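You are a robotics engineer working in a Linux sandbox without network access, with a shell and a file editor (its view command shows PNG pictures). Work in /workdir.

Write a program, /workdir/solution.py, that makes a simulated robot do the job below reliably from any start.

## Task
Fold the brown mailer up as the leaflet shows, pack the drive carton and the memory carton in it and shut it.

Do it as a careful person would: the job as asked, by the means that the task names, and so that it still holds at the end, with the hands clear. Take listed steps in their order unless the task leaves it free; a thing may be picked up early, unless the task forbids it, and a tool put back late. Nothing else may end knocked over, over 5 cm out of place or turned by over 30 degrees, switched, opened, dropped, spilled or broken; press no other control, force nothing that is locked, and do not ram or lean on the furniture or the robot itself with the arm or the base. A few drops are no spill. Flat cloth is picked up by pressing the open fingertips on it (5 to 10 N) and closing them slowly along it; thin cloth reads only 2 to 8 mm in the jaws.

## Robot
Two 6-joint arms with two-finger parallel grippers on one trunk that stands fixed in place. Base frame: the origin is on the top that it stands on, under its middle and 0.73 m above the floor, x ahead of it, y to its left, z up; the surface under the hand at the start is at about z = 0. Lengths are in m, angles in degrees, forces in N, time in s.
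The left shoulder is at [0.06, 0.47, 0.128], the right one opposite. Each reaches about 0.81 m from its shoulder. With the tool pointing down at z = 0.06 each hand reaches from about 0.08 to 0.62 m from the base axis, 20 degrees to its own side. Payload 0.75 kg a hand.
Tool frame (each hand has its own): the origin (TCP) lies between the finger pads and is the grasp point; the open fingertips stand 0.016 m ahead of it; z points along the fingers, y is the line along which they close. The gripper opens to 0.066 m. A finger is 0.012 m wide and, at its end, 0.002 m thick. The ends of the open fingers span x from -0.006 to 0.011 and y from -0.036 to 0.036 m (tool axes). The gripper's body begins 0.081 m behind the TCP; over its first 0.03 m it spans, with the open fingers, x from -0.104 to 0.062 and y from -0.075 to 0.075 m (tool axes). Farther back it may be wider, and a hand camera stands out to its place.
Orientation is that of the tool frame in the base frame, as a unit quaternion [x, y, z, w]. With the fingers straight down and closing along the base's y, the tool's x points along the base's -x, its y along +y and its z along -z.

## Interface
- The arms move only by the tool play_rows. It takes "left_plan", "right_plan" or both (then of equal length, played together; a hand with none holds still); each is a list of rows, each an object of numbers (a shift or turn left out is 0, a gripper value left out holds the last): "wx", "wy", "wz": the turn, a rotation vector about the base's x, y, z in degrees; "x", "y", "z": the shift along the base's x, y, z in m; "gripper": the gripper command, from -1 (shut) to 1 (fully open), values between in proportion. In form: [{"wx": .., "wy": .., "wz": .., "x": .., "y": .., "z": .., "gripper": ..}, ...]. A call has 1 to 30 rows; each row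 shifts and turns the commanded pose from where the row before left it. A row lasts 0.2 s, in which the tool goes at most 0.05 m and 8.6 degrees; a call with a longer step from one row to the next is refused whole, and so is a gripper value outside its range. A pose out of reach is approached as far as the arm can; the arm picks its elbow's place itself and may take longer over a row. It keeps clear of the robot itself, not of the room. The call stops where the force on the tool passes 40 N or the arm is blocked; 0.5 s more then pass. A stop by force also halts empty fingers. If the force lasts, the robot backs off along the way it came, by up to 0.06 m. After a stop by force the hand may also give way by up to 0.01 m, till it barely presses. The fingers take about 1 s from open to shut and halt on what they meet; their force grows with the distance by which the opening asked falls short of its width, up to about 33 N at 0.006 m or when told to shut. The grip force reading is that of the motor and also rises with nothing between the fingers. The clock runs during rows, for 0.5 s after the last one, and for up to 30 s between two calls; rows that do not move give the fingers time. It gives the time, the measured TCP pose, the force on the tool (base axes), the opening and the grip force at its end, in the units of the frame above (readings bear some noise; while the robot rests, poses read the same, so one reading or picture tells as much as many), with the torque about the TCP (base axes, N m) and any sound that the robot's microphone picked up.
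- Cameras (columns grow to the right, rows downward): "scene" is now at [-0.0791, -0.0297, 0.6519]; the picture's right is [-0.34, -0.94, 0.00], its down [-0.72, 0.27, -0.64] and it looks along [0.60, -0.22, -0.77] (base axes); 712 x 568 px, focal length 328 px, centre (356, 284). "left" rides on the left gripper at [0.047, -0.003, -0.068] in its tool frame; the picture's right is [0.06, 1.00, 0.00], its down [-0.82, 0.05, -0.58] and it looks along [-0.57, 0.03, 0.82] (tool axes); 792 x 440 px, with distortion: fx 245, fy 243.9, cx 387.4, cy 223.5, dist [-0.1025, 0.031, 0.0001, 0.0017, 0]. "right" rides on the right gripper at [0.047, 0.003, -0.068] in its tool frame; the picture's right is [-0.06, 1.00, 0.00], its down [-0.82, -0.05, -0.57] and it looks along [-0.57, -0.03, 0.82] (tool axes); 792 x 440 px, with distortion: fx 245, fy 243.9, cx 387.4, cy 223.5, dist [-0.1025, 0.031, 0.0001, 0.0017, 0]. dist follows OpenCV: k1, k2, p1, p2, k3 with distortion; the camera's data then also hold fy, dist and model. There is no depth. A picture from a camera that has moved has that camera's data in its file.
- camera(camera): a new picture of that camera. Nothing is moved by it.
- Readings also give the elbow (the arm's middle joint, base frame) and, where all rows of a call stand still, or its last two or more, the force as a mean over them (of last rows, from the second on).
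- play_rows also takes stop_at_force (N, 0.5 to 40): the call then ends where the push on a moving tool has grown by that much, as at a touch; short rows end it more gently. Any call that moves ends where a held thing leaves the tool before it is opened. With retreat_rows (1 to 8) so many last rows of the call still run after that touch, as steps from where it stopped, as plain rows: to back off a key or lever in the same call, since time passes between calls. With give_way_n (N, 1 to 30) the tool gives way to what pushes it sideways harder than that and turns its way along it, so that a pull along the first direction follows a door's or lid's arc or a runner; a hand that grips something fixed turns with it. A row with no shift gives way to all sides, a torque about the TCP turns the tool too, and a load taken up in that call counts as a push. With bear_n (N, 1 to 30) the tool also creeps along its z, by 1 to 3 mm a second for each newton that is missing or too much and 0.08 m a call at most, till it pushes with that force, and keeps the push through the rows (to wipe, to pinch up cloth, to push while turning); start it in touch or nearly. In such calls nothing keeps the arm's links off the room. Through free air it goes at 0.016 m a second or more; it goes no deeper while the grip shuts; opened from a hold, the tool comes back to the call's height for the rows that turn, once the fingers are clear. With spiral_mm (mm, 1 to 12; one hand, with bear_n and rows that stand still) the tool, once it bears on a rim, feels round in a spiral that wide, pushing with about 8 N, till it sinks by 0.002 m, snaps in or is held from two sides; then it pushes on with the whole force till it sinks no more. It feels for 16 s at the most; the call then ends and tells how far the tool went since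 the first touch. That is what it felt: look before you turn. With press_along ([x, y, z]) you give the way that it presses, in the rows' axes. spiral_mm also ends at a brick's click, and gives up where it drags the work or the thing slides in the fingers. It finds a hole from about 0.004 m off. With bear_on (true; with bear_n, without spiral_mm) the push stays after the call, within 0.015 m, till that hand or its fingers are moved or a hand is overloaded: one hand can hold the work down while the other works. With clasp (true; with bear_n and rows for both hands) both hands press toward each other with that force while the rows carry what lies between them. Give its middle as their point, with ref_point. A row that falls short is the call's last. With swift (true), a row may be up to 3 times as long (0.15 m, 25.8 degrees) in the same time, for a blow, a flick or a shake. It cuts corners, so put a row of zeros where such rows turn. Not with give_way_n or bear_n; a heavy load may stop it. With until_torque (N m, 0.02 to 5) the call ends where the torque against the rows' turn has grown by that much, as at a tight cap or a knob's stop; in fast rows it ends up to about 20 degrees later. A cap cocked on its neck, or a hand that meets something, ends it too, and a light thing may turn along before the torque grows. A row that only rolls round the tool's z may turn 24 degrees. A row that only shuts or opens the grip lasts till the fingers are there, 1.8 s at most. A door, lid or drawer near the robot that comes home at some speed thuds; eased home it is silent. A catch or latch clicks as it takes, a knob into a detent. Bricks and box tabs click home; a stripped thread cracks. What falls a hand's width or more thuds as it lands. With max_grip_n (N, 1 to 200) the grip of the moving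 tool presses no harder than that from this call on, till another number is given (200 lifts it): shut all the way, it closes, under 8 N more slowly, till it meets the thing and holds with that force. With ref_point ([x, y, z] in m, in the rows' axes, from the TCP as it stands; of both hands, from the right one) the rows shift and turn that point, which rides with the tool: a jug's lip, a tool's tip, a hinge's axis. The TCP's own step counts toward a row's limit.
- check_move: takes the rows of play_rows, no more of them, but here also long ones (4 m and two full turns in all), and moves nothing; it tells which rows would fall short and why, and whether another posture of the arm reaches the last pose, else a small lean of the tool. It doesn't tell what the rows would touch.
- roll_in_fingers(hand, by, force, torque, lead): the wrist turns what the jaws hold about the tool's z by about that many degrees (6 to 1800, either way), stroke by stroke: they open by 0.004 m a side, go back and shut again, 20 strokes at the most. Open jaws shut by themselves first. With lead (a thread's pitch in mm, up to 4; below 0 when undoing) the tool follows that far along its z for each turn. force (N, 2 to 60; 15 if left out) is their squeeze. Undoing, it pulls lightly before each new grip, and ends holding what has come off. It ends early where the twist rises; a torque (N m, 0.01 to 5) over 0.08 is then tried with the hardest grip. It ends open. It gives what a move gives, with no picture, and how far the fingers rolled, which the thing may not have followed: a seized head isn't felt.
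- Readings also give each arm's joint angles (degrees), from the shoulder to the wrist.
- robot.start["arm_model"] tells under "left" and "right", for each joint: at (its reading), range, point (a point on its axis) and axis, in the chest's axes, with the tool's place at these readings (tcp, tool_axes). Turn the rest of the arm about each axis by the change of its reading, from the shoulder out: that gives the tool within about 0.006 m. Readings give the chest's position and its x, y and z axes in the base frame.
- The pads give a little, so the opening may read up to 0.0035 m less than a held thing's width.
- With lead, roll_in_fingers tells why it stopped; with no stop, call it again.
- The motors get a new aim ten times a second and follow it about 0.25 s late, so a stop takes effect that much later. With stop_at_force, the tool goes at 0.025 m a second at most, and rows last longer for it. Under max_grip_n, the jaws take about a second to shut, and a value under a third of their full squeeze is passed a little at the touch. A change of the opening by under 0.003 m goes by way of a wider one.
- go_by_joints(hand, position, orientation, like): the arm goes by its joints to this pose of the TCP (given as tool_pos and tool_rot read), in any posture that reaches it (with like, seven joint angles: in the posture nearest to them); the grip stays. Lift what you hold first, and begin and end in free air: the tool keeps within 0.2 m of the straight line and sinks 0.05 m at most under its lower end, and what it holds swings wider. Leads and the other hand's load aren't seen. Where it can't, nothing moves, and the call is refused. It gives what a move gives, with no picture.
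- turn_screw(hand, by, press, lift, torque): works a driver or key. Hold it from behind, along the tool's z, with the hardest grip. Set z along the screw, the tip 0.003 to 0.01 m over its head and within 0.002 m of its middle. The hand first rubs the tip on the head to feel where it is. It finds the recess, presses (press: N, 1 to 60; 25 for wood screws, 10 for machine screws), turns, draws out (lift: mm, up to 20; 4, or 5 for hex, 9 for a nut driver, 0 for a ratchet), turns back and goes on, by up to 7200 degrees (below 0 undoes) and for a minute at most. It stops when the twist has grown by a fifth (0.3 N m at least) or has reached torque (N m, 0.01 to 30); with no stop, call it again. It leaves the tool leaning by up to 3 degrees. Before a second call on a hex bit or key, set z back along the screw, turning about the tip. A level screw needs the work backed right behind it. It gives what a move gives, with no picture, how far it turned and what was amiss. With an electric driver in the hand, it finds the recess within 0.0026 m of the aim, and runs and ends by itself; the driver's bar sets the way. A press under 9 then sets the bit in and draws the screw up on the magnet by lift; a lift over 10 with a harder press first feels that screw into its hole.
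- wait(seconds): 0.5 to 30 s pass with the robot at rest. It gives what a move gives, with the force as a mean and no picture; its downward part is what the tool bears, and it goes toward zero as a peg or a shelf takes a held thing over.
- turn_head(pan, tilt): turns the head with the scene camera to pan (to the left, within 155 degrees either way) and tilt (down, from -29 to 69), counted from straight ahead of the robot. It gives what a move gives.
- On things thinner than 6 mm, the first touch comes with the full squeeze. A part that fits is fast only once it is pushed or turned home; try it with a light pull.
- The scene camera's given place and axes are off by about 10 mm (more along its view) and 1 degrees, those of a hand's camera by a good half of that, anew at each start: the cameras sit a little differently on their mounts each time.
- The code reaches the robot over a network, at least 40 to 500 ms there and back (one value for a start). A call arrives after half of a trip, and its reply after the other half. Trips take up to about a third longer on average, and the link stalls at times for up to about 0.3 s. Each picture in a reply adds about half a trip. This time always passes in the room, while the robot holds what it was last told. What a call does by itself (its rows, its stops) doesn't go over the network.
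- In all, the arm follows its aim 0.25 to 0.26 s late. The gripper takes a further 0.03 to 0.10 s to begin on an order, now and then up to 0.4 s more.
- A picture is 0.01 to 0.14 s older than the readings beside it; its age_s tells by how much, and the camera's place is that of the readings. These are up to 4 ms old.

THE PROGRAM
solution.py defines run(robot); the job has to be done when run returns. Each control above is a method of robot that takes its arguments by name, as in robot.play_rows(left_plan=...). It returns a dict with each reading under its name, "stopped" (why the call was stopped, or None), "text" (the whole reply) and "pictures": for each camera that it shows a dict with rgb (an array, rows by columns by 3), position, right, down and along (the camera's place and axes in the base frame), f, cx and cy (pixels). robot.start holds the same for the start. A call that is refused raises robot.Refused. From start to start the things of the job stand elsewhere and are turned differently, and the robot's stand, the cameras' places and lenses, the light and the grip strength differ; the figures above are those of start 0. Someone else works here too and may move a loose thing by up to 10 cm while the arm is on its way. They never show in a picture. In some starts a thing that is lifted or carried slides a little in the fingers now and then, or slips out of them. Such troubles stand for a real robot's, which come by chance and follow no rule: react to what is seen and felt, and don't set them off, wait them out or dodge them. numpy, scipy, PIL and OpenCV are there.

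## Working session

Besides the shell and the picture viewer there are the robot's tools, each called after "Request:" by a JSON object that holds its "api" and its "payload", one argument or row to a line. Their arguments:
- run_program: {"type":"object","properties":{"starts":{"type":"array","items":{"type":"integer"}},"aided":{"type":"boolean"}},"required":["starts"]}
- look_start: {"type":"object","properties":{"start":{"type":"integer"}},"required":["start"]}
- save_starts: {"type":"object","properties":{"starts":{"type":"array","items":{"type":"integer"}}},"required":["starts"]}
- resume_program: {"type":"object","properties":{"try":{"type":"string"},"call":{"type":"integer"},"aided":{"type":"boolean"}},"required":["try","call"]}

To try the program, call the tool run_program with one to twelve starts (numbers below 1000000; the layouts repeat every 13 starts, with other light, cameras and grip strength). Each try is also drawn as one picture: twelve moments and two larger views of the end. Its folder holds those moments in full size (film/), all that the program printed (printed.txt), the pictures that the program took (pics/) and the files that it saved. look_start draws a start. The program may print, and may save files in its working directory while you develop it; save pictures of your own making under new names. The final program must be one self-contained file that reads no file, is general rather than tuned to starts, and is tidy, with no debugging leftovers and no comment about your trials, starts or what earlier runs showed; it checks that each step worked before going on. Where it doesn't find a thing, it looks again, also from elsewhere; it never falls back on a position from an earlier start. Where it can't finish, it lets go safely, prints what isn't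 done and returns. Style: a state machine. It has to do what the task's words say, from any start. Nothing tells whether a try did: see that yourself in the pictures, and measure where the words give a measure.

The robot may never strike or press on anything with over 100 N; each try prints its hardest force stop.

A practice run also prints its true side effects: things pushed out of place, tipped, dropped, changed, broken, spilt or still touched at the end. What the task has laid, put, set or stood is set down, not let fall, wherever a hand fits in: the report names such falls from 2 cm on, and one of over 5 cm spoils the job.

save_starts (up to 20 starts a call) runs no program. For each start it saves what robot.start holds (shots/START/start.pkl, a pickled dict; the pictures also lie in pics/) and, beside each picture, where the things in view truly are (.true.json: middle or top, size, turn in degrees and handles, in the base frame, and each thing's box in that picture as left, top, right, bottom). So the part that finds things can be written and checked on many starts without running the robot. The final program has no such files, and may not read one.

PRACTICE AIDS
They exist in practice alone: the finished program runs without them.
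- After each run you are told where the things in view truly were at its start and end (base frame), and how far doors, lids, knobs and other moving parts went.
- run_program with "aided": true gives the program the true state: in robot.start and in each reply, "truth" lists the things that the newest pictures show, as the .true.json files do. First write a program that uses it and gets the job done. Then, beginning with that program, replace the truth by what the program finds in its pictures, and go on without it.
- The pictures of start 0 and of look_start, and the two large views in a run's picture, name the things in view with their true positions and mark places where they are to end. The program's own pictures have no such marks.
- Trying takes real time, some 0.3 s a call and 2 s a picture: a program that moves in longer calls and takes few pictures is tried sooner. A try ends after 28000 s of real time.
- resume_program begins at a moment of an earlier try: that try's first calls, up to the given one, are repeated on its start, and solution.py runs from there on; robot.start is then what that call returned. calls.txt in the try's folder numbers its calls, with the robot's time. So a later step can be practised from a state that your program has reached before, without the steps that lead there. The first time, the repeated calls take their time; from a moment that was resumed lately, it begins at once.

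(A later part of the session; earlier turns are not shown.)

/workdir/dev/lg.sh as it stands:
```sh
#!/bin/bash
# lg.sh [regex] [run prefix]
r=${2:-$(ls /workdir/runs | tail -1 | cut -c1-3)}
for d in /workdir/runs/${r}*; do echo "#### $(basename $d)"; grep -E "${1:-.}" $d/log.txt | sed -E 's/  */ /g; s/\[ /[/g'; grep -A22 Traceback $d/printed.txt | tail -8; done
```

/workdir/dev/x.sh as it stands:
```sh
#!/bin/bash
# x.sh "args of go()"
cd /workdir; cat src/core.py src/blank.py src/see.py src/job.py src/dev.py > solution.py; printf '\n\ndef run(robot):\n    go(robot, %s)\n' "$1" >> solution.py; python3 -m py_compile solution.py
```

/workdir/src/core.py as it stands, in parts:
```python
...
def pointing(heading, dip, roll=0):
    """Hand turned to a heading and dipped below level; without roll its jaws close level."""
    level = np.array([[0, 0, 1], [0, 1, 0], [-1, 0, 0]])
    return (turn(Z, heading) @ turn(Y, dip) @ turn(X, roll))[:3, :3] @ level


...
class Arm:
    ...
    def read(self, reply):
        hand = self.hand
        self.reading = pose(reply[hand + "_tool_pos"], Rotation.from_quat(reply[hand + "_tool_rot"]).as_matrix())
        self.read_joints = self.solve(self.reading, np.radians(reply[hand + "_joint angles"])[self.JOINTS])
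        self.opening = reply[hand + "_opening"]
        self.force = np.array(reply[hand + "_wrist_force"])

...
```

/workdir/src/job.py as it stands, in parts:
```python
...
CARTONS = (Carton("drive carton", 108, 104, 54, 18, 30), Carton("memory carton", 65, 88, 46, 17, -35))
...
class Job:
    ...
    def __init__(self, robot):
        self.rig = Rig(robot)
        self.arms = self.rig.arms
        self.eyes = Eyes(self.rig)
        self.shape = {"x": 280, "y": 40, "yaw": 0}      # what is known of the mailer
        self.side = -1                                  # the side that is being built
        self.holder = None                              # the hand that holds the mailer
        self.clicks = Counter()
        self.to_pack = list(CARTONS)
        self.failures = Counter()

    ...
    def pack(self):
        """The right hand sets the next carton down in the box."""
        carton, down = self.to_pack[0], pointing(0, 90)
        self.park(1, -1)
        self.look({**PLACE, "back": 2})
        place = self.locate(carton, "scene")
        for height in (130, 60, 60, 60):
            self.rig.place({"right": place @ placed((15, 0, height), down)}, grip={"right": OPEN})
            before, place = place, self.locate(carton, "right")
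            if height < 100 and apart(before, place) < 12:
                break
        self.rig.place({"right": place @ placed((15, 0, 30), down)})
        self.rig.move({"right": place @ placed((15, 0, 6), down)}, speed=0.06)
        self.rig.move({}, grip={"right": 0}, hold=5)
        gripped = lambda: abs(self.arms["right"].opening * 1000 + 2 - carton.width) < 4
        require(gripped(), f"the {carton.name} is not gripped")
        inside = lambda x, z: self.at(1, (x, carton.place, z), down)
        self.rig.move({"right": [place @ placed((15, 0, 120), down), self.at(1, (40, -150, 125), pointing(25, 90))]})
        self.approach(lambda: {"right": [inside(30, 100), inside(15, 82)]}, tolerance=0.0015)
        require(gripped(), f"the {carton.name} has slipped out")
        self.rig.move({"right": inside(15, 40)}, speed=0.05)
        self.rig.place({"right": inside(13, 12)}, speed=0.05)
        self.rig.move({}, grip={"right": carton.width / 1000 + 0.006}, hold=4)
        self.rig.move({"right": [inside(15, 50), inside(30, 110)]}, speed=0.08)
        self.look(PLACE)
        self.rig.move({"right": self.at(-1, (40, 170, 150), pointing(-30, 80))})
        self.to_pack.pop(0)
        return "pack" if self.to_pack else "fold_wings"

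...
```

```bash
cd /workdir; cat src/stage.py; cat dev/m.py dev/vt.py
```

```text
def drag_to(g, x, y, yaw):
    g.see(); B = g.true_box()
    def both(B, z): return {'left': at(B, (0, 84, z), pointing(-80 - yaw_of(B) * .7, 62)), 'right': at(B, (0, -84, z), pointing(80 - yaw_of(B) * .7, 62))}
    for i in range(4):
        d = np.array([x - B[0, 3], y - B[1, 3], yaw - yaw_of(B)])
        if np.all(np.abs(d) < [.015, .015, 7]): break
        G = on_table(*(np.array([B[0, 3], B[1, 3], yaw_of(B)]) + 1.3 * d))
        g.place(both(B, 25), tolerance=.004, grip={'left': 0, 'right': 0}); g.move(both(B, -2), speed=.04); g.move(both(G, -2), speed=.05, free=False); g.move(both(G, 25), speed=.05, free=False); g.see()
        if DRY: g.box = on_table(x, y, yaw)
        B = g.true_box()
    return B

V = lambda d: pointing(180, d, -90)
def ang(g, name): return [t['now'] for t in g.truth if t['name'].endswith(name)][0] if not DRY else 40
def front_up(g, pre=24, dip=66):
    B = g.true_box(); RH = pointing(90, 55, 90); lo = finger(1); RL = pointing(-149, dip, -90); n = np.array([*cos_sin(31), 0]); E = np.array([112., 137, 0]); EAR = ('front ear', 1); arm = g.arms['left']
    g.move({'right': at(B, (-40, -60, 60), RH), 'left': at(B, (90, 170, 80), pointing(-120, 75, -45))}, grip={'left': .066, 'right': 0})
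    g.move({'right': at(B, (-35, 40, 30), RH), 'left': at(B, E + 12 * n + 50 * Z, RL, lo)})
    for attempt in range(3):
        radial = (apply(B, E / 1e3) - arm.points[0]) * [1, 1, 0] @ B[:3, :3]; radial /= np.linalg.norm(radial); push = -pre * (n - .6 * (n @ radial) * radial)
        g.place({'right': at(B, (-33, 50, 20), RH), 'left': at(B, E + 10 * n + 12 * Z, RL, lo)}, tolerance=.003)
        g.move({'right': at(B, (-33, 45, -15), RH), 'left': at(B, E + 10 * n - 8 * Z, RL, lo)}, speed=.04); g.st('land')
        g.move({'left': at(B, E + push - 5 * Z, RL, lo)}, speed=.04, free=False); g.st('edge')
        g.move({'left': [at(B, apply(folded(EAR, {EAR: a, 'front': a / 4}), E / 1e3) * 1e3 + push, RL, lo) for a in (15, 30, 42)]}, speed=.03, free=False); g.st('rod', ['left']); g.see()
        g.move({'left': at(B, E + 20 * n + 35 * Z, RL, lo), 'right': at(B, (-33, 45, 20), RH)}, speed=.06, free=False); g.see(); B = g.true_box()
        if ang(g, 'right front ear') > 15: break
    held = at(I4, (88, 105, 1.5), pointing(-120, 0, -90))
    P = lambda f: B @ folded(EAR, {EAR: min(80, 58 + f * .4), 'front': f}) @ held
    R = folded(EAR, {EAR: 58})[:3, :3] @ held[:3, :3]
    g.place({'left': [at(B, (112, 165, 30), R, lo), at(B, (105, 160, 6), R, lo)], 'right': at(B, (0, -15, 20), RH)}, tolerance=.003); g.st('before')
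    g.move({'right': at(B, (0, -20, -15), RH)}, speed=.05)
    g.move({'left': [at(B, (98, 135, 5), R, lo), at(B, (87, 102, 8), R, lo)]}, speed=.05); g.st('under'); g.see('left', 'scene')
    g.move({'left': P(0)}, speed=.025, grip={'left': 0}, free=False, hold=4); g.st('ear'); g.see('left', 'scene')
    for f in (30, 60, 85):
        g.move({'left': [P(f - 15), P(f)]}, speed=.06, free=False); g.st('lift%d' % f); g.see()
    g.call('wait', seconds=3)
    g.move({'left': P(55)}, speed=.06, free=False); g.move({'left': P(55)}, grip={'left': .03}, free=False, hold=2)
    g.move({'left': P(55) @ pose((0, 0, -.07))}, speed=.08, free=False)
    g.move({'right': at(B, (0, -25, 40), RH)}, speed=.06, free=False); g.move({'right': at(B, (-40, -150, 120), pointing(40, 70)), 'left': at(B, (80, 100, 120), V(90))}); g.see()

HAND = {1: 'left', -1: 'right'}
def S(g, side, p, R, point=TIP, frame=None):
    T = at(I4, p, R, point)
    return (g.box if frame is None else frame) @ (T if side > 0 else MIR @ T @ MIR)

def ears(g, side, F=90, Bk=73, start=-25, which='fb'):
    h = HAND[side]
    for name, wall, a, sx in (('front ear', 'front', F, 1), ('back ear', 'back', Bk, -1)):
        if name[0] not in which: continue
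        def tip(e, r=38): return apply(folded((name, 1), {wall: a, (name, 1): e}), np.array([sx * 96, 95 + r, -3]) / 1e3) * 1e3
        R = lambda e: pointing(-90, 45, -90) if sx > 0 else pointing(-100 - (Bk > 70) * 25 * np.clip(e / 90, 0, 1), 42, -90)
        e0 = start
        g.place({h: [S(g, side, tip(e0, 75) + [0, 0, 15], R(0)), S(g, side, tip(e0), R(0))]}, tolerance=.004, grip={h: 0})
        g.move({h: [S(g, side, tip(e), R(e)) for e in (0, 30, 60, 90, 120, 150)]}, speed=.08); g.place({h: S(g, side, tip(150), R(150))}, tolerance=.004); g.st(name); g.see()
        g.move({h: [S(g, side, tip(100), R(100)), S(g, side, (sx * 25, 170, 50), R(0))]}, speed=.1, free=False); g.see()


def grab(g, side, y=45, dip=72, x=86):
    h = HAND[side]; R = pointing(-90, dip, 0); up = np.array([0, *cos_sin(dip)]); g.true_box()
    g.place({h: [S(g, side, (x, y, 4) + 85 * up, R), S(g, side, (x, y, 4) + 50 * up, R)]}, grip={h: .066}, tolerance=.003); g.move({h: S(g, side, (x, y, 4), R)}, speed=.06)
    g.move({h: S(g, side, (57, y, 4), R)}, speed=.025, grip={h: 0}, free=False, hold=4); g.st('pinch'); g.see(); B = g.true_box()
    g.held = np.linalg.inv(B) @ g.arms[h].tool; g.holder = h; g.W = B @ pose((-.059, 0, 0)); g.post = (0, 90, 0)
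def posture(W, b, F=90, lift=0):
    box = W @ pose((.059, 0, lift / 1e3)) @ turn(-Y, b, (-.059, 0, .0015))
    return box, box @ turn(-Y, F - 90, (.059, 0, .0015))
def holder_path(g, b, F=90, lift=0, W=None, n=6):
    W = g.W if W is None else W; path = []
    for s in np.linspace(0, 1, n + 1)[1:]:
        g.box, T = posture(between(g.W, W, s, np.zeros(3)), *(np.array(g.post) * (1 - s) + s * np.array([b, F, lift]))); path.append(T @ g.held)
    g.W, g.post = W, (b, F, lift)
    return path
def tip_to(g, *a, speed=.1, **k):
    g.move({g.holder: holder_path(g, *a, **k)}, speed=speed, free=False, hold=1); g.st('tip%s' % (g.post,), [g.holder]); g.see()
def back_up(g, side):
    w = HAND[-side]; tip_to(g, 0, W=on_table(.29, .06, 0), n=2); H = pointing(-30, 50, -30); B = g.box
    g.place({w: [S(g, -side, (-114, 130, 90), H), S(g, -side, (-114, 80, 20), H)]}, grip={w: 0}, tolerance=.003); g.move({w: S(g, -side, (-112, 82, -12), H)}, speed=.04); g.st('hold')
    tip_to(g, 50, 50, 0, n=3); tip_to(g, 95, 30, -8, n=3)
    g.move({w: [S(g, -side, p, H, frame=B) for p in ((-118, 84, 10), (-170, 140, 20), (-150, 230, 90))]}, speed=.08, free=False); g.see()
    tip_to(g, 122, 30, -10, n=3); tip_to(g, 60, 50, 0, W=on_table(.31, .06, 0), n=3); tip_to(g, 0, 90, 0, n=4); tip_to(g, 0, W=on_table(.24, .06, 0), n=2)
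def T(g, side, p, head, dip, op=0, f=0, roll=0):
    R = pointing(head, dip, roll); R = g.W[:3, :3] @ (R if side > 0 else (MIR @ pose(rotation=R) @ MIR)[:3, :3])
    point = finger(f * side, op / 1e3) if f else TIP
    return pose(apply(g.box, np.array(p) * [1, side, 1] / 1e3) - R @ point, R)
def stroke(g, side, table, tag, speed=.06, other=None, see=True, free=False, place=False, **k):
    h = HAND[side]; paths = {h: [T(g, side, *r) for r in table]}
    if other is not None: paths[HAND[-side]] = other
    r = (g.place if place else g.move)(paths, speed=speed, grip={h: [(r[3] if len(r) > 3 else 0) / 1e3 for r in table]}, free=[h] if free or place else False, **k)
    a = g.arms[h]; m = np.array([1, side, 1]) * 1e3
    log(g.n, tag, 'A', apply(np.linalg.inv(g.box) @ a.tool, finger(side, a.opening)) * m, 'B', apply(np.linalg.inv(g.box) @ a.tool, finger(-side, a.opening)) * m, 'F', (a.force @ g.box[:3, :3] * m / 1e3).round(), *([np.degrees(a.joints).round()] if DRY else []))
    if see: g.see()
    return r
def arc(S, x=35, r=50, off=6): c, s = cos_sin(S); return (x, 98 + r * c + off * s, 1.5 + r * s - off * c)
def raise3(g, side):
    stroke(g, side, [((100, 220, 40), -100, 60), ((100, 220, -30), -115, 60), ((35, 200, -25), -115, 60)], 'behind', speed=.15, place=True, tolerance=.004, see=False)
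    stroke(g, side, [(arc(S, 38, 100), -115, 60) for S in (0, 20)], 'up20')
    stroke(g, side, [(arc(S, 38, 100), -115, 60) for S in (40,)], 'up40')
    stroke(g, side, [(arc(S, 35, r), -105, 50) for S, r in ((60, 95), (85, 85))], 'up85')
def look(g):
    """dev: the box's pose from the truth"""
    if DRY: return
    m = [t for t in g.truth if t['name'] == 'brown mailer'][0]
    g.box = pose(m['centre']) @ turn(Z, m['yaw'] - 90) @ turn(-Y, m['tilt']) @ pose((0, 0, -.0015))
    g.W = on_table(*apply(g.box, (-.059, 0, .0015))[:2], m['yaw'] - 90)
def AB(a, b, x=-5, dip=22):
    d = np.subtract(a, b); return ((x, *b), np.degrees(np.arctan2(d[1], d[0])), dip, np.hypot(*d) - 2, -1)
def roll3(g, side):
    stroke(g, side, [((20, 190, 40), -95, 55, 50), ((20, 200, 40), -70, 68, 50), ((0, 200, 40), -35, 55, 50), AB((212, 26), (172, 58), dip=30)], 'ready', speed=.15, place=True, tolerance=.003)
    stroke(g, side, [AB((174, 39), (135, 72), dip=27), AB((139, 45), (102, 81))], 'side')
    stroke(g, side, [AB((122, 48), (85, 84))], 'push', speed=.04)
    stroke(g, side, [AB((102, 50), (64, 85))], 'push', speed=.04)
    stroke(g, side, [AB((100, 46), (54, 72))], 'over', speed=.04)
    stroke(g, side, [AB((100, 38), (54, 56))], 'over', speed=.04)
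    stroke(g, side, [AB((100, 25), (63, 35), -12, 26)], 'down', speed=.04)
    stroke(g, side, [AB((101, 12), (76, 12), -18, 28)], 'in', speed=.04, place=True, tolerance=.002)
    stroke(g, side, [AB((101, 22), (84, 22), -18, 28)], 'draw', speed=.015)
    stroke(g, side, [AB((101, 32), (88.5, 32), -18, 28)], 'draw', speed=.015)
def take_over(g, side):
    h, o = HAND[side], HAND[-side]
    stroke(g, side, [((-10, 94.5, 14), 0, 30, 24)], 'astride', place=True, see=False); g.move({}, grip={h: 0}, hold=5)
    g.move({}, grip={o: .04}, hold=3); g.see(); look(g)
    g.held = np.linalg.inv(g.box) @ g.arms[h].tool; g.holder = h; g.post = (90, 90, 0)
    g.move({o: g.arms[o].goal @ pose((0, 0, -.08))}, speed=.08); g.move({o: T(g, -side, (90, 170, 110), -40, 55)}, grip={o: 0})
def thing(g, name):
    if DRY: return on_table(*{'d': (.315, -.391), 'm': (.216, -.375)}[name[0]], 81)
    t = [t for t in g.truth if t['name'] == name][0]; return pose(t['centre']) @ turn(Z, t['yaw'])
def pack(g, name, length, width, y):
    h = 'right'; C = thing(g, name); C[2, 3] = 0; D = pointing(0, 90); B = g.box
    g.place({h: [at(C, (15, 0, 130), D), at(C, (15, 0, 40), D)]}, grip={h: .066}); g.see('right', 'scene')
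    g.move({h: at(C, (15, 0, 9), D)}, speed=.06); g.move({}, grip={h: 0}, hold=5); g.st('grip', [h])
    x = -57.5 + length / 2 + 15 + (115 - length) / 2
    g.place({h: [at(C, (15, 0, 120), D), at(B, (x + 25, -150, 125), pointing(25, 90)), at(B, (x + 15, y, 100), D), at(B, (x, y, 82), D)]}); g.st('over', [h]); g.see('right', 'scene')
    g.move({h: at(B, (x, y, 40), D)}, speed=.05); g.place({h: at(B, (x - 3, y, 12), D)}, speed=.05); g.st('down', [h]); g.see('right')
    g.move({}, grip={h: width / 1e3 + .006}, hold=4); g.move({h: [at(B, (x, y, 50), D), at(B, (x + 15, y, 110), D)]}, speed=.08); g.see('right')
    if not DRY: log(name, apply(np.linalg.inv(B), thing(g, name)[:3, 3]) * 1e3)
def on_wing(g, side, w, l, B=84, s=75, d=31, beta=10, back=0):
    c, n = cos_sin(beta); R = np.array([[n, 0, c], [c, 0, -n], [0, 1, 0]])
    T = folded(('wing', 1), {'back': B, 'lid': l, ('wing', 1): w}) @ at(I4, (-122 - s, 86.8 + d, 1.5), R) @ pose((0, 0, -back / 1e3))
    return g.box @ (T if side > 0 else MIR @ T @ MIR)
def wings(g, end=50):
    both = lambda rows: {HAND[s]: [on_wing(g, s, *r[:3], **(r[3] if len(r) > 3 else {})) for r in rows] for s in (1, -1)}
    g.place(both([(0, 0, 84, dict(back=110, d=60)), (0, 0, 84, dict(back=45))]), grip={h: .04 for h in HANDS}, tolerance=.003); g.st('above'); g.see()
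    g.place(both([(0, 0, 84)]), speed=.08, tolerance=.003); g.move({}, grip={h: 0 for h in HANDS}, hold=5); g.st('pinch'); g.see()
    for w in (50, 94):
        g.move(both([(w - 25, 0, 84), (w, 0, 84)]), speed=.08, free=False, hold=1); g.st('wing%d' % w); g.see()
    for l in (20, 35, end):
        g.move(both([(94 if l < 40 else 91, l, 88)]), speed=.06, free=False, hold=1); g.st('lid%d' % l); g.see()
    g.move({}, grip={h: .012 for h in HANDS}, hold=3); g.see()
    g.move(both([(90, end, 88, dict(back=60))]), speed=.06, free=False); g.st('off'); g.see()
def on_flap(g, side, a, l, B=86, d=38, y=66, lean=10, back=0):
    c, n = cos_sin(lean); R = np.array([[c, 0, -n], [-n, 0, -c], [0, 1, 0]])
    T = folded('flap', {'back': B, 'lid': l, 'flap': a}) @ at(I4, (-236.3 - d, y, 1.5), R) @ pose((0, 0, -back / 1e3))
    return g.box @ (T if side > 0 else MIR @ T @ MIR)
def flap(g, side, l0):
    h = HAND[side]
    g.place({h: [on_flap(g, side, 0, l0, back=110), on_flap(g, side, 0, l0, back=45)]}, grip={h: .05}, tolerance=.003); g.see()
    g.place({h: on_flap(g, side, 0, l0)}, speed=.08, tolerance=.003); g.move({}, grip={h: 0}, hold=5); g.st('pinch', [h]); g.see()
    for a, l in ((50, 36), (100, 43)):
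        g.move({h: [on_flap(g, side, a - 25, l - 5), on_flap(g, side, a, l)]}, speed=.08, free=False, hold=1); g.st('flap%d' % a, [h]); g.see()
    g.move({h: on_flap(g, side, 55, 34)}, speed=.08, free=False); g.move({}, grip={h: .04}, hold=3); g.see()
    g.move({h: on_flap(g, side, 55, 34, back=50)}, speed=.08); g.see()
def on_lid(side, l, s, y, off=0, B=88): return apply(folded('lid', {'back': B, 'lid': l}), np.array([-122 - s, y, -off]) / 1e3) * 1e3
def by_flap(a, l, d=35, y=20, off=0, B=88): return apply(folded('flap', {'back': B, 'lid': l, 'flap': a}), np.array([-236.3 - d, y, -off]) / 1e3) * 1e3
def off_wing(g, side, l):
    h = HAND[side]; T0 = g.arms[h].goal; g.move({}, grip={h: .036}, hold=3); T1 = T0 @ pose((0, 0, -.038))
    g.move({h: T1}, speed=.06, free=False); g.move({h: pose(side * .07 * g.box[:3, 1]) @ T1}); g.see()
def shut(g, l=56):
    h = 'left'; k = dict(B=87, y=69, lean=15); off_wing(g, 1, l)
    g.place({h: [S(g, 1, (70, 190, 160), pointing(-130, 30)), on_flap(g, 1, 0, l, back=80, **k), on_flap(g, 1, 0, l, back=40, **k)]}, grip={h: .05}, tolerance=.003); g.see()
    g.place({h: on_flap(g, 1, 0, l, **k)}, speed=.08, tolerance=.003); g.move({}, grip={h: 0}, hold=5); g.st('pinch'); g.see()
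    off_wing(g, -1, l); R1, R2 = pointing(-75, 45), pointing(-130, 42)
    lid = lambda l, s, o: S(g, -1, on_lid(-1, l, s, 0, o, 87), R1)
    g.place({'right': [S(g, -1, (60, 170, 190), pointing(-120, 55)), lid(l, 45, 70), lid(l, 45, 12)]}, grip={'right': 0}); g.place({'right': lid(l - 3, 45, 1)}, speed=.04); g.st('on lid'); g.see()
    g.move({h: [on_flap(g, 1, a, l - 3, **k) for a in (20, 40, 60, 75, 88)]}, speed=.08, free=False, hold=1); g.st('flap', [h]); g.see()
    g.move({h: [on_flap(g, 1, a, l - 3, **k) for a in (65, 48)]}, speed=.08, free=False); g.move({}, grip={h: .04}, hold=3); g.see()
    g.move({h: on_flap(g, 1, 48, l - 3, back=45, **k)}, speed=.08); g.see()
    tip = lambda a, l, d, o: S(g, 1, by_flap(a, l, d, 0, o, 87), R2)
    g.place({h: [S(g, 1, (70, 110, 190), pointing(-110, 30)), tip(47, l - 3, 38, 40), tip(47, l - 3, 38, 12)]}, grip={h: 0}, tolerance=.003); g.see()
    for a in (80, 115):
        g.move({h: [tip(a - 17, l - 3, 38, 1), tip(a, l - 3, 38, 1)]}, speed=.05, hold=1, free=False); g.st('tuck'); g.see()
    g.move({h: [tip(115, 63, 32, 1), tip(110, 73, 20, 1)], 'right': [lid(63, 45, -1), lid(73, 45, -2)]}, speed=.03, free=False, hold=2); g.st('in'); g.see()
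    g.move({h: [tip(110, 73, 20, 25), S(g, 1, (90, 110, 150), R2)]}, speed=.08); g.see()
    g.move({'right': [lid(82, 55, -3), lid(90, 70, -8)]}, speed=.03, free=False, hold=2); g.st('down'); g.see()
    g.move({'right': lid(90, 100, -10)}, speed=.03, free=False, hold=2); g.st('press'); g.see()
    g.move({'right': S(g, -1, (0, 100, 150), R1)}, speed=.08, free=False); g.call('wait', seconds=3); g.see('left', 'scene')
#!/usr/bin/env python3
"""montage: m.py run cols scale names...  (name may end in :x0,y0,x1,y1)"""
import sys,glob
from PIL import Image,ImageDraw
run=sorted(glob.glob('/workdir/runs/*'))[-1] if sys.argv[1]=='-' else glob.glob('/workdir/runs/%03d_*'%int(sys.argv[1]))[0]
cols=int(sys.argv[2]); sc=float(sys.argv[3]); ims=[]
allf=sorted(glob.glob(run+'/pics/*.png'))
for a in sys.argv[4:]:
    n,_,box=a.partition(':')
    if n[0] in 'slr' :
        cam={'s':'scene','l':'left','r':'right'}[n[0]]; fs=[f for f in allf if f.endswith(cam+'.png') and '/000_' not in f]
        if len(n)>1:
            if '~' in n: i,j=n[1:].split('~'); fs=fs[int(i) if i else None:int(j) if j else None]
            else: fs=[fs[int(n[1:])]]
    else: fs=glob.glob(run+'/pics/%03d_*.png'%int(n))
    for f in fs:
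        im=Image.open(f).convert('RGB')
        if box: im=im.crop(tuple(map(int,box.split(','))))
        im=im.resize((int(im.width*sc),int(im.height*sc)),Image.LANCZOS); ImageDraw.Draw(im).text((3,3),f.split('/')[-1][:-4],fill=(255,255,0)); ims.append(im)
w=max(i.width for i in ims); h=max(i.height for i in ims)
W=Image.new('RGB',(w*min(cols,len(ims)),h*((len(ims)+cols-1)//cols)))
for j,im in enumerate(ims): W.paste(im,(w*(j%cols),h*(j//cols)))
W.save('/workdir/pics/a.png'); print(W.size)
"""vision test helpers"""
import sys,pickle,glob,json,time,types,numpy as np,cv2
np.set_printoptions(precision=1,suppress=True,linewidth=200)
S=types.ModuleType('S'); exec(''.join(open('/workdir/src/%s.py'%n).read() for n in ('core','blank','see')),S.__dict__)
LAY=[(.326,.081,8.4),(.221,.018,-32.1),(.324,.054,-15.9),(.349,.031,18.6),(.24,.087,3.2),(.293,.042,18.6),(.252,.035,38.6),(.337,.013,11.5),(.331,.002,-7.7),(.237,.065,24.6),(.331,.054,-2.5),(.255,.075,-20.2),(.215,.014,13.2)]
def load(f):
    c=json.load(open(f[:-4]+'.json')); c['rgb']=cv2.imread(f)[...,::-1].copy(); return c
def draw(view,shape,scale=2,box=None,camera=None):
    im=cv2.resize(view.rgb,None,fx=scale,fy=scale,interpolation=cv2.INTER_CUBIC); sk=S.Sketch(view,[(shape,view.camera if camera is None else camera)],1); w=sk.worth(np.zeros(0),0)
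    for p,x in zip(view.project(sk.points),w): cv2.circle(im,tuple(np.int32((p+.5)*scale*16-8).tolist()),20,(0,255,0) if x>.1 else (255,0,0) if x<-.1 else (0,0,255),-1,cv2.LINE_AA,4)
    return im if box is None else im[int(box[1]*scale):int(box[3]*scale),int(box[0]*scale):int(box[2]*scale)]
def mont(ims,cols):
    h=max(i.shape[0] for i in ims); w=max(i.shape[1] for i in ims); W=np.zeros((h*((len(ims)+cols-1)//cols),w*cols,3),np.uint8)
    for j,im in enumerate(ims): W[h*(j//cols):h*(j//cols)+im.shape[0],w*(j%cols):w*(j%cols)+im.shape[1]]=im if im.ndim==3 else im[...,None]
    cv2.imwrite('/workdir/pics/a.png',W[...,::-1])
def nudged(cam,v): return S.pose(cam[:3,3]+v[:3],S.spin(v[3:])@cam[:3,:3])
NAMES={'front wall':'front','back wall':'back','lid':'lid','tuck flap':'flap'}
for w,sd in (('left',-1),('right',1)):
    for a,b in (('inner wall','inner'),('wall top','top'),('outer wall','outer'),('front ear','front ear'),('back ear','back ear'),('lid wing','wing')): NAMES[w+' '+a]=(b,sd)
def shape_of(truth,last={}):
    d={t['name']:t for t in truth}; s=dict(last)
    for n,t in d.items():
        if n[13:] in NAMES: s[NAMES[n[13:]]]=t['now']
    if 'brown mailer' in d:
        m=d['brown mailer']; yaw=m['yaw']-90; ax=[t['axis'] for n,t in d.items() if n[13:] in ('front wall','back wall','lid','tuck flap')]
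        s['roll']=0
        if ax:
            a=np.array(ax[0])*np.sign(ax[0][1]); yaw=np.degrees(np.arctan2(-a[0],a[1])); s['roll']=np.degrees(np.arcsin(a[2]))
        s.update(x=0,y=0,lift=0,yaw=yaw,tilt=m['tilt']); o=(np.array(m['centre'])-S.apply(S.box_of(s),(0,0,.0015)))*1e3; s.update(x=o[0],y=o[1],lift=o[2])
    return s
def scene8():
    v=S.View(load('/workdir/runs/005_start8/pics/003_scene.png')); sig=np.r_[[.01]*3,[.02]*3]; sh=dict(x=331,y=2,yaw=-7.7)
    model=lambda x:[(sh,nudged(v.given,x*sig))]
    x=S.refine([v],model,S.search([v],model,np.zeros(6),(8,5,3,2))); return model(x)[0][1]
```

```bash
cd /workdir; dev/x.sh ""
```

```text
(no output)
```

Request:
{"api": "run_program", "payload": {
  "starts": [8,1],
  "aided": true
}}

```text
start 8: the program crashed; ended at 0 s after 0 calls; force stops 0; side effects: none; picture: runs/075_start8/film.png
truly, at the start (base frame, m): brown mailer middle [0.331, 0.002, 0.002], turned 82.0 degrees; drive carton middle [0.315, -0.391, 0.013], turned 81.0 degrees; brown mailer inside top [0.327, 0.003, 0.003], turned 82.0 degrees; memory carton middle [0.216, -0.375, 0.013], turned 81.0 degrees; order tray middle [0.266, -0.383, 0.006], turned 81.0 degrees; brown mailer right inner wall middle [0.357, 0.2, 0.002], turned to 0.0 degrees (shut 90.0, open 0.0); brown mailer left inner wall middle [0.304, -0.195, 0.002], turned to 0.0 degrees (shut 90.0, open 0.0); brown mailer left wall top middle [0.309, -0.161, 0.002], turned to 0.0 degrees (shut 90.0, open 0.0); brown mailer right wall top middle [0.353, 0.166, 0.002], turned to 0.0 degrees (shut 90.0, open 0.0); brown mailer left outer wall middle [0.313, -0.127, 0.002], turned to -0.0 degrees (shut 90.0, open 0.0); brown mailer right outer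 wall middle [0.348, 0.131, 0.002], turned to -0.0 degrees (shut 90.0, open 0.0); brown mailer left front ear middle [0.403, -0.13, 0.002], turned to -0.0 degrees (shut 90.0, open 0.0); brown mailer right front ear middle [0.435, 0.11, 0.002], turned to -0.0 degrees (shut 90.0, open 0.0); brown mailer right back ear middle [0.259, 0.134, 0.002], turned to 0.0 degrees (shut 90.0, open 0.0); brown mailer left back ear middle [0.226, -0.106, 0.002], turned to 0.0 degrees (shut 90.0, open 0.0)
truly, at the end (base frame, m): brown mailer middle [0.331, 0.002, 0.002], turned 82.0 degrees; drive carton middle [0.315, -0.391, 0.013], turned 81.0 degrees; brown mailer inside top [0.327, 0.003, 0.003], turned 82.0 degrees; memory carton middle [0.216, -0.375, 0.013], turned 81.0 degrees; order tray middle [0.266, -0.383, 0.006], turned 81.0 degrees; brown mailer right inner wall middle [0.357, 0.2, 0.002], turned to 0.0 degrees (shut 90.0, open 0.0); brown mailer left inner wall middle [0.304, -0.195, 0.002], turned to 0.0 degrees (shut 90.0, open 0.0); brown mailer left wall top middle [0.309, -0.161, 0.002], turned to 0.0 degrees (shut 90.0, open 0.0); brown mailer right wall top middle [0.353, 0.166, 0.002], turned to 0.0 degrees (shut 90.0, open 0.0); brown mailer left outer wall middle [0.313, -0.127, 0.002], turned to -0.0 degrees (shut 90.0, open 0.0); brown mailer right outer wall middle [0.348, 0.131, 0.002], turned to -0.0 degrees (shut 90.0, open 0.0); brown mailer left front ear middle [0.403, -0.13, 0.002], turned to -0.0 degrees (shut 90.0, open 0.0); brown mailer right front ear middle [0.435, 0.11, 0.002], turned to -0.0 degrees (shut 90.0, open 0.0); brown mailer right back ear middle [0.259, 0.134, 0.002], turned to 0.0 degrees (shut 90.0, open 0.0); brown mailer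 left back ear middle [0.226, -0.106, 0.002], turned to 0.0 degrees (shut 90.0, open 0.0)
truly, parts that move: brown mailer right inner wall turns from 90 (shut) to 0 (open) degrees: 0 at the start, 0 to 0 on the way, 0 at the end; brown mailer left inner wall turns from 90 (shut) to 0 (open) degrees: 0 at the start, 0 to 0 on the way, 0 at the end; brown mailer left wall top turns from 90 (shut) to 0 (open) degrees: 0 at the start, 0 to 0 on the way, 0 at the end; brown mailer right wall top turns from 90 (shut) to 0 (open) degrees: 0 at the start, 0 to 0 on the way, 0 at the end; brown mailer left outer wall turns from 90 (shut) to 0 (open) degrees: -0 at the start, -0 to -0 on the way, -0 at the end; brown mailer right outer wall turns from 90 (shut) to 0 (open) degrees: -0 at the start, -0 to -0 on the way, -0 at the end; brown mailer left front ear turns from 90 (shut) to 0 (open) degrees: -0 at the start, -0 to -0 on the way, -0 at the end; brown mailer right front ear turns from 90 (shut) to 0 (open) degrees: -0 at the start, -0 to -0 on the way, -0 at the end
Traceback (most recent call last):
  File "solution.py", line 1299, in run
    go(robot, )
    ~~^^^^^^^^^
  File "solution.py", line 1291, in go
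    try: job.run(job.state or 'survey')
         ~~~~~~~^^^^^^^^^^^^^^^^^^^^^^^
  File "solution.py", line 748, in run
    state = self.step(state)
  File "solution.py", line 1261, in step
    self.state = state; log(self.rig.n, '==', state, 'clock %.0f' % self.rig.clock); self.save(); nxt = Job.step(self, state)
                                                                                     ~~~~~~~~~^^
  File "solution.py", line 1282, in save
    pickle.dump((d(self, 'rig', 'arms', 'eyes', 'until'), d(self.rig, 'robot', 'arms', 'job'), {h: d(a) for h, a in self.arms.items()}, d(self.eyes, 'rig')), open('ck_%s.pkl' % self.rig.n, 'wb'))
    ~~~~~~~~~~~^^^^^^^^^^^^^^^^^^^^^^^^^^^^^^^^^^^^^^^^^^^^^^^^^^^^^^^^^^^^^^^^^^^^^^^^^^^^^^^^^^^^^^^^^^^^^^^^^^^^^^^^^^^^^^^^^^^^^^^^^^^^^^^^^^^^^^^^^^^^^^^^^^^^^^^^^^^^^^^^^^^^^^^^^^^^^^^^^^^^
_pickle.PicklingError: Can't pickle <class '<run_path>.Carton'>: import of module '<run_path>' failed

start 1: the program crashed; ended at 0 s after 0 calls; force stops 0; side effects: none; picture: runs/075_start1/film.png
truly, at the start (base frame, m): brown mailer middle [0.221, 0.018, 0.002], turned 58.0 degrees; drive carton middle [0.23, -0.295, 0.013], turned -134.0 degrees; brown mailer inside top [0.218, 0.02, 0.003], turned 58.0 degrees; memory carton middle [0.302, -0.365, 0.013], turned -134.0 degrees; order tray middle [0.266, -0.33, 0.006], turned -134.0 degrees; brown mailer left front ear middle [0.232, -0.132, 0.002], turned to -0.0 degrees (shut 90.0, open 0.0); brown mailer right inner wall middle [0.327, 0.187, 0.002], turned to 0.0 degrees (shut 90.0, open 0.0); brown mailer left inner wall middle [0.115, -0.15, 0.002], turned to 0.0 degrees (shut 90.0, open 0.0); brown mailer right wall top middle [0.309, 0.158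, 0.002], turned to 0.0 degrees (shut 90.0, open 0.0); brown mailer left wall top middle [0.133, -0.121, 0.002], turned to 0.0 degrees (shut 90.0, open 0.0); brown mailer left outer wall middle [0.152, -0.092, 0.002], turned to -0.0 degrees (shut 90.0, open 0.0); brown mailer right back ear middle [0.21, 0.168, 0.002], turned to 0.0 degrees (shut 90.0, open 0.0); brown mailer right outer wall middle [0.29, 0.128, 0.002], turned to -0.0 degrees (shut 90.0, open 0.0)
truly, at the end (base frame, m): brown mailer middle [0.221, 0.018, 0.002], turned 58.0 degrees; drive carton middle [0.23, -0.295, 0.013], turned -134.0 degrees; brown mailer inside top [0.218, 0.02, 0.003], turned 58.0 degrees; memory carton middle [0.302, -0.365, 0.013], turned -134.0 degrees; order tray middle [0.266, -0.33, 0.006], turned -134.0 degrees; brown mailer left front ear middle [0.232, -0.132, 0.002], turned to -0.0 degrees (shut 90.0, open 0.0); brown mailer right inner wall middle [0.327, 0.187, 0.002], turned to 0.0 degrees (shut 90.0, open 0.0); brown mailer left inner wall middle [0.115, -0.15, 0.002], turned to 0.0 degrees (shut 90.0, open 0.0); brown mailer right wall top middle [0.309, 0.158, 0.002], turned to 0.0 degrees (shut 90.0, open 0.0); brown mailer left wall top middle [0.133, -0.121, 0.002], turned to 0.0 degrees (shut 90.0, open 0.0); brown mailer left outer wall middle [0.152, -0.092, 0.002], turned to -0.0 degrees (shut 90.0, open 0.0); brown mailer right back ear middle [0.21, 0.168, 0.002], turned to 0.0 degrees (shut 90.0, open 0.0); brown mailer right outer wall middle [0.29, 0.128, 0.002], turned to -0.0 degrees (shut 90.0, open 0.0)
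truly, parts that move: brown mailer left front ear turns from 90 (shut) to 0 (open) degrees: -0 at the start, -0 to -0 on the way, -0 at the end; brown mailer right inner wall turns from 90 (shut) to 0 (open) degrees: 0 at the start, 0 to 0 on the way, 0 at the end; brown mailer left inner wall turns from 90 (shut) to 0 (open) degrees: 0 at the start, 0 to 0 on the way, 0 at the end; brown mailer right wall top turns from 90 (shut) to 0 (open) degrees: 0 at the start, 0 to 0 on the way, 0 at the end; brown mailer left wall top turns from 90 (shut) to 0 (open) degrees: 0 at the start, 0 to 0 on the way, 0 at the end; brown mailer left outer wall turns from 90 (shut) to 0 (open) degrees: -0 at the start, -0 to -0 on the way, -0 at the end; brown mailer right back ear turns from 90 (shut) to 0 (open) degrees: 0 at the start, 0 to 0 on the way, 0 at the end; brown mailer right outer wall turns from 90 (shut) to 0 (open) degrees: -0 at the start, -0 to -0 on the way, -0 at the end
Traceback (most recent call last):
  File "solution.py", line 1299, in run
    go(robot, )
    ~~^^^^^^^^^
  File "solution.py", line 1291, in go
    try: job.run(job.state or 'survey')
         ~~~~~~~^^^^^^^^^^^^^^^^^^^^^^^
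  File "solution.py", line 748, in run
    state = self.step(state)
  File "solution.py", line 1261, in step
    self.state = state; log(self.rig.n, '==', state, 'clock %.0f' % self.rig.clock); self.save(); nxt = Job.step(self, state)
                                                                                     ~~~~~~~~~^^
  File "solution.py", line 1282, in save
    pickle.dump((d(self, 'rig', 'arms', 'eyes', 'until'), d(self.rig, 'robot', 'arms', 'job'), {h: d(a) for h, a in self.arms.items()}, d(self.eyes, 'rig')), open('ck_%s.pkl' % self.rig.n, 'wb'))
    ~~~~~~~~~~~^^^^^^^^^^^^^^^^^^^^^^^^^^^^^^^^^^^^^^^^^^^^^^^^^^^^^^^^^^^^^^^^^^^^^^^^^^^^^^^^^^^^^^^^^^^^^^^^^^^^^^^^^^^^^^^^^^^^^^^^^^^^^^^^^^^^^^^^^^^^^^^^^^^^^^^^^^^^^^^^^^^^^^^^^^^^^^^^^^^^
_pickle.PicklingError: Can't pickle <class '<run_path>.Carton'>: import of module '<run_path>' failed
```

```bash
cd /workdir; ls runs | tail -2; dev/lg.sh '==|look|!!|PRINT|cal' 075; dev/lg.sh '==|look|!!|PRINT|cal' 076
```

```text
075_start1
075_start8
#### 075_start1
0 == survey clock 0
0 == end clock 0
    state = self.step(state)
  File "solution.py", line 1261, in step
    self.state = state; log(self.rig.n, '==', state, 'clock %.0f' % self.rig.clock); self.save(); nxt = Job.step(self, state)
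                                                                                     ~~~~~~~~~^^
  File "solution.py", line 1282, in save
    pickle.dump((d(self, 'rig', 'arms', 'eyes', 'until'), d(self.rig, 'robot', 'arms', 'job'), {h: d(a) for h, a in self.arms.items()}, d(self.eyes, 'rig')), open('ck_%s.pkl' % self.rig.n, 'wb'))
    ~~~~~~~~~~~^^^^^^^^^^^^^^^^^^^^^^^^^^^^^^^^^^^^^^^^^^^^^^^^^^^^^^^^^^^^^^^^^^^^^^^^^^^^^^^^^^^^^^^^^^^^^^^^^^^^^^^^^^^^^^^^^^^^^^^^^^^^^^^^^^^^^^^^^^^^^^^^^^^^^^^^^^^^^^^^^^^^^^^^^^^^^^^^^^^^
_pickle.PicklingError: Can't pickle <class '<run_path>.Carton'>: import of module '<run_path>' failed
#### 075_start8
0 == survey clock 0
0 == end clock 0
    state = self.step(state)
  File "solution.py", line 1261, in step
    self.state = state; log(self.rig.n, '==', state, 'clock %.0f' % self.rig.clock); self.save(); nxt = Job.step(self, state)
                                                                                     ~~~~~~~~~^^
  File "solution.py", line 1282, in save
    pickle.dump((d(self, 'rig', 'arms', 'eyes', 'until'), d(self.rig, 'robot', 'arms', 'job'), {h: d(a) for h, a in self.arms.items()}, d(self.eyes, 'rig')), open('ck_%s.pkl' % self.rig.n, 'wb'))
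    ~~~~~~~~~~~^^^^^^^^^^^^^^^^^^^^^^^^^^^^^^^^^^^^^^^^^^^^^^^^^^^^^^^^^^^^^^^^^^^^^^^^^^^^^^^^^^^^^^^^^^^^^^^^^^^^^^^^^^^^^^^^^^^^^^^^^^^^^^^^^^^^^^^^^^^^^^^^^^^^^^^^^^^^^^^^^^^^^^^^^^^^^^^^^^^^
_pickle.PicklingError: Can't pickle <class '<run_path>.Carton'>: import of module '<run_path>' failed
#### 076*grep: /workdir/runs/076*/log.txt: No such file or directory
grep: /workdir/runs/076*/printed.txt: No such file or directory
```

```bash
cd /workdir; python3 - <<'E'
import re
s=open('src/job.py').read()
s=s.replace("self.to_pack = list(CARTONS)","self.packed = 0")
s=s.replace("carton, down = self.to_pack[0], pointing(0, 90)","carton, down = CARTONS[self.packed], pointing(0, 90)")
s=s.replace("""        self.to_pack.pop(0)
        return "pack" if self.to_pack else "fold_wings\"""","""        self.packed += 1
        return "pack" if self.packed < len(CARTONS) else "fold_wings\"""")
open('src/job.py','w').write(s)
E
grep -n "packed" src/job.py; dev/x.sh ""
```

```text
58:        self.packed = 0
414:        carton, down = CARTONS[self.packed], pointing(0, 90)
438:        self.packed += 1
439:        return "pack" if self.packed < len(CARTONS) else "fold_wings"
```

Request:
{"api": "run_program", "payload": {
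  "starts": [8,1],
  "aided": true
}}

```text
start 8: the program ran to its end; ended at 178 s after 86 calls; force stops 0; side effects: mailer front is still touched; picture: runs/076_start8/film.png
truly, at the start (base frame, m): brown mailer middle [0.331, 0.002, 0.002], turned 82.0 degrees; drive carton middle [0.315, -0.391, 0.013], turned 81.0 degrees; brown mailer inside top [0.327, 0.003, 0.003], turned 82.0 degrees; memory carton middle [0.216, -0.375, 0.013], turned 81.0 degrees; order tray middle [0.266, -0.383, 0.006], turned 81.0 degrees; brown mailer right inner wall middle [0.357, 0.2, 0.002], turned to 0.0 degrees (shut 90.0, open 0.0); brown mailer left inner wall middle [0.304, -0.195, 0.002], turned to 0.0 degrees (shut 90.0, open 0.0); brown mailer left wall top middle [0.309, -0.161, 0.002], turned to 0.0 degrees (shut 90.0, open 0.0); brown mailer right wall top middle [0.353, 0.166, 0.002], turned to 0.0 degrees (shut 90.0, open 0.0); brown mailer left outer wall middle [0.313, -0.127, 0.002], turned to -0.0 degrees (shut 90.0, open 0.0); brown mailer right outer wall middle [0.348, 0.131, 0.002], turned to -0.0 degrees (shut 90.0, open 0.0); brown mailer left front ear middle [0.403, -0.13, 0.002], turned to -0.0 degrees (shut 90.0, open 0.0); brown mailer right front ear middle [0.435, 0.11, 0.002], turned to -0.0 degrees (shut 90.0, open 0.0); brown mailer right back ear middle [0.259, 0.134, 0.002], turned to 0.0 degrees (shut 90.0, open 0.0); brown mailer left back ear middle [0.226, -0.106, 0.002], turned to 0.0 degrees (shut 90.0, open 0.0)
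truly, at the end (base frame, m): brown mailer middle [0.306, 0.058, 0.002], turned 91.0 degrees; drive carton middle [0.315, -0.391, 0.013], turned 81.0 degrees; brown mailer inside top [0.302, 0.058, 0.003], turned 91.0 degrees; memory carton middle [0.216, -0.375, 0.013], turned 81.0 degrees; brown mailer front wall middle [0.365, 0.059, 0.033], turned to 89.8 degrees (shut 90.0, open 0.0); brown mailer right front ear middle [0.345, 0.173, 0.032], turned to 44.2 degrees (shut 90.0, open 0.0); brown mailer right outer wall middle [0.304, 0.188, 0.002], turned to 0.3 degrees (shut 90.0, open 0.0); brown mailer right wall top middle [0.303, 0.223, 0.002], turned to 0.1 degrees (shut 90.0, open 0.0); brown mailer left lid wing middle [0.152, -0.055, 0.074], turned to 1.4 degrees (shut 90.0, open 0.0); brown mailer left back ear middle [0.225, -0.064, 0.02], turned to 1.3 degrees (shut 90.0, open 0.0); brown mailer back wall middle [0.221, 0.057, 0.02], turned to 36.6 degrees (shut 90.0, open 0.0); brown mailer left inner wall middle [0.309, -0.141, 0.003], turned to -0.0 degrees (shut 90.0, open 0.0); brown mailer right back ear middle [0.221, 0.178, 0.02], turned to 0.3 degrees (shut 90.0, open 0.0); brown mailer right inner wall middle [0.302, 0.257, 0.002], turned to 0.0 degrees (shut 90.0, open 0.0); brown mailer left wall top middle [0.308, -0.107, 0.002], turned to -0.0 degrees (shut 90.0, open 0.0); brown mailer left front ear middle [0.367, -0.062, 0.032], turned to -1.4 degrees (shut 90.0, open 0.0)
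truly, parts that move: brown mailer right inner wall turns from 90 (shut) to 0 (open) degrees: 0 at the start, 0 to 0 on the way, 0 at the end; brown mailer left inner wall turns from 90 (shut) to 0 (open) degrees: 0 at the start, 0 to 0 on the way, -0 at the end; brown mailer left wall top turns from 90 (shut) to 0 (open) degrees: 0 at the start, 0 to 0 on the way, -0 at the end; brown mailer right wall top turns from 90 (shut) to 0 (open) degrees: 0 at the start, 0 to 0.1 on the way, 0.1 at the end; brown mailer left outer wall turns from 90 (shut) to 0 (open) degrees: -0 at the start, -0 to 1.5 on the way, 1.5 at the end; brown mailer right outer wall turns from 90 (shut) to 0 (open) degrees: -0 at the start, -0.4 to 0.3 on the way, 0.3 at the end; brown mailer left front ear turns from 90 (shut) to 0 (open) degrees: -0 at the start, -1.4 to -0 on the way, -1.4 at the end; brown mailer right front ear turns from 90 (shut) to 0 (open) degrees: -0 at the start, -0 to 81.2 on the way, 44.2 at the end
raise_back: the back wall does not stay up

start 1: the program ran to its end; ended at 297 s after 125 calls; force stops 1, the hardest at 40 N; side effects: mailer front is still touched; picture: runs/076_start1/film.png
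truly, at the start (base frame, m): brown mailer middle [0.221, 0.018, 0.002], turned 58.0 degrees; drive carton middle [0.23, -0.295, 0.013], turned -134.0 degrees; brown mailer inside top [0.218, 0.02, 0.003], turned 58.0 degrees; memory carton middle [0.302, -0.365, 0.013], turned -134.0 degrees; order tray middle [0.266, -0.33, 0.006], turned -134.0 degrees; brown mailer left front ear middle [0.232, -0.132, 0.002], turned to -0.0 degrees (shut 90.0, open 0.0); brown mailer right inner wall middle [0.327, 0.187, 0.002], turned to 0.0 degrees (shut 90.0, open 0.0); brown mailer left inner wall middle [0.115, -0.15, 0.002], turned to 0.0 degrees (shut 90.0, open 0.0); brown mailer right wall top middle [0.309, 0.158, 0.002], turned to 0.0 degrees (shut 90.0, open 0.0); brown mailer left wall top middle [0.133, -0.121, 0.002], turned to 0.0 degrees (shut 90.0, open 0.0); brown mailer left outer wall middle [0.152, -0.092, 0.002], turned to -0.0 degrees (shut 90.0, open 0.0); brown mailer right back ear middle [0.21, 0.168, 0.002], turned to 0.0 degrees (shut 90.0, open 0.0); brown mailer right outer wall middle [0.29, 0.128, 0.002], turned to -0.0 degrees (shut 90.0, open 0.0)
truly, at the end (base frame, m): brown mailer middle [0.32, 0.063, 0.06], turned 70.0 degrees; drive carton middle [0.23, -0.295, 0.013], turned -134.0 degrees; memory carton middle [0.302, -0.365, 0.013], turned -134.0 degrees; brown mailer front wall middle [0.298, 0.071, 0.121], turned to 92.3 degrees (shut 90.0, open 0.0); brown mailer left wall top middle [0.241, -0.077, 0.064], turned to 1.3 degrees (shut 90.0, open 0.0); brown mailer right front ear middle [0.336, 0.179, 0.103], turned to 43.2 degrees (shut 90.0, open 0.0); brown mailer left inner wall middle [0.216, -0.101, 0.066], turned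 to 1.2 degrees (shut 90.0, open 0.0); brown mailer left outer wall middle [0.265, -0.052, 0.062], turned to 24.0 degrees (shut 90.0, open 0.0); brown mailer right outer wall middle [0.364, 0.186, 0.06], turned to 1.0 degrees (shut 90.0, open 0.0); brown mailer left front ear middle [0.264, -0.019, 0.095], turned to 88.4 degrees (shut 90.0, open 0.0); brown mailer back wall middle [0.283, 0.076, 0.002], turned to 82.5 degrees (shut 90.0, open 0.0); brown mailer right wall top middle [0.375, 0.219, 0.06], turned to -0.0 degrees (shut 90.0, open 0.0); brown mailer left back ear middle [0.25, -0.02, 0.027], turned to 75.3 degrees (shut 90.0, open 0.0); brown mailer right back ear middle [0.325, 0.19, 0.002], turned to 0.2 degrees (shut 90.0, open 0.0); brown mailer right inner wall middle [0.386, 0.251, 0.06], turned to -0.0 degrees (shut 90.0, open 0.0); brown mailer lid middle [0.199, 0.106, 0.002], turned to 0.0 degrees (shut 90.0, open 0.0)
truly, parts that move: brown mailer left front ear turns from 90 (shut) to 0 (open) degrees: -0 at the start, -0 to 164 on the way, 88.4 at the end; brown mailer right inner wall turns from 90 (shut) to 0 (open) degrees: 0 at the start, 0 to 0 on the way, -0 at the end; brown mailer left inner wall turns from 90 (shut) to 0 (open) degrees: 0 at the start, 0 to 1.2 on the way, 1.2 at the end; brown mailer right wall top turns from 90 (shut) to 0 (open) degrees: 0 at the start, 0 to 0 on the way, -0 at the end; brown mailer left wall top turns from 90 (shut) to 0 (open) degrees: 0 at the start, 0 to 1.3 on the way, 1.3 at the end; brown mailer left outer wall turns from 90 (shut) to 0 (open) degrees: -0 at the start, -0.2 to 52.9 on the way, 24 at the end; brown mailer right back ear turns from 90 (shut) to 0 (open) degrees: 0 at the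 start, 0 to 0.2 on the way, 0.2 at the end; brown mailer right outer wall turns from 90 (shut) to 0 (open) degrees: -0 at the start, -0.5 to 1 on the way, 1 at the end
raise_side: the right side wall does not stay up
```

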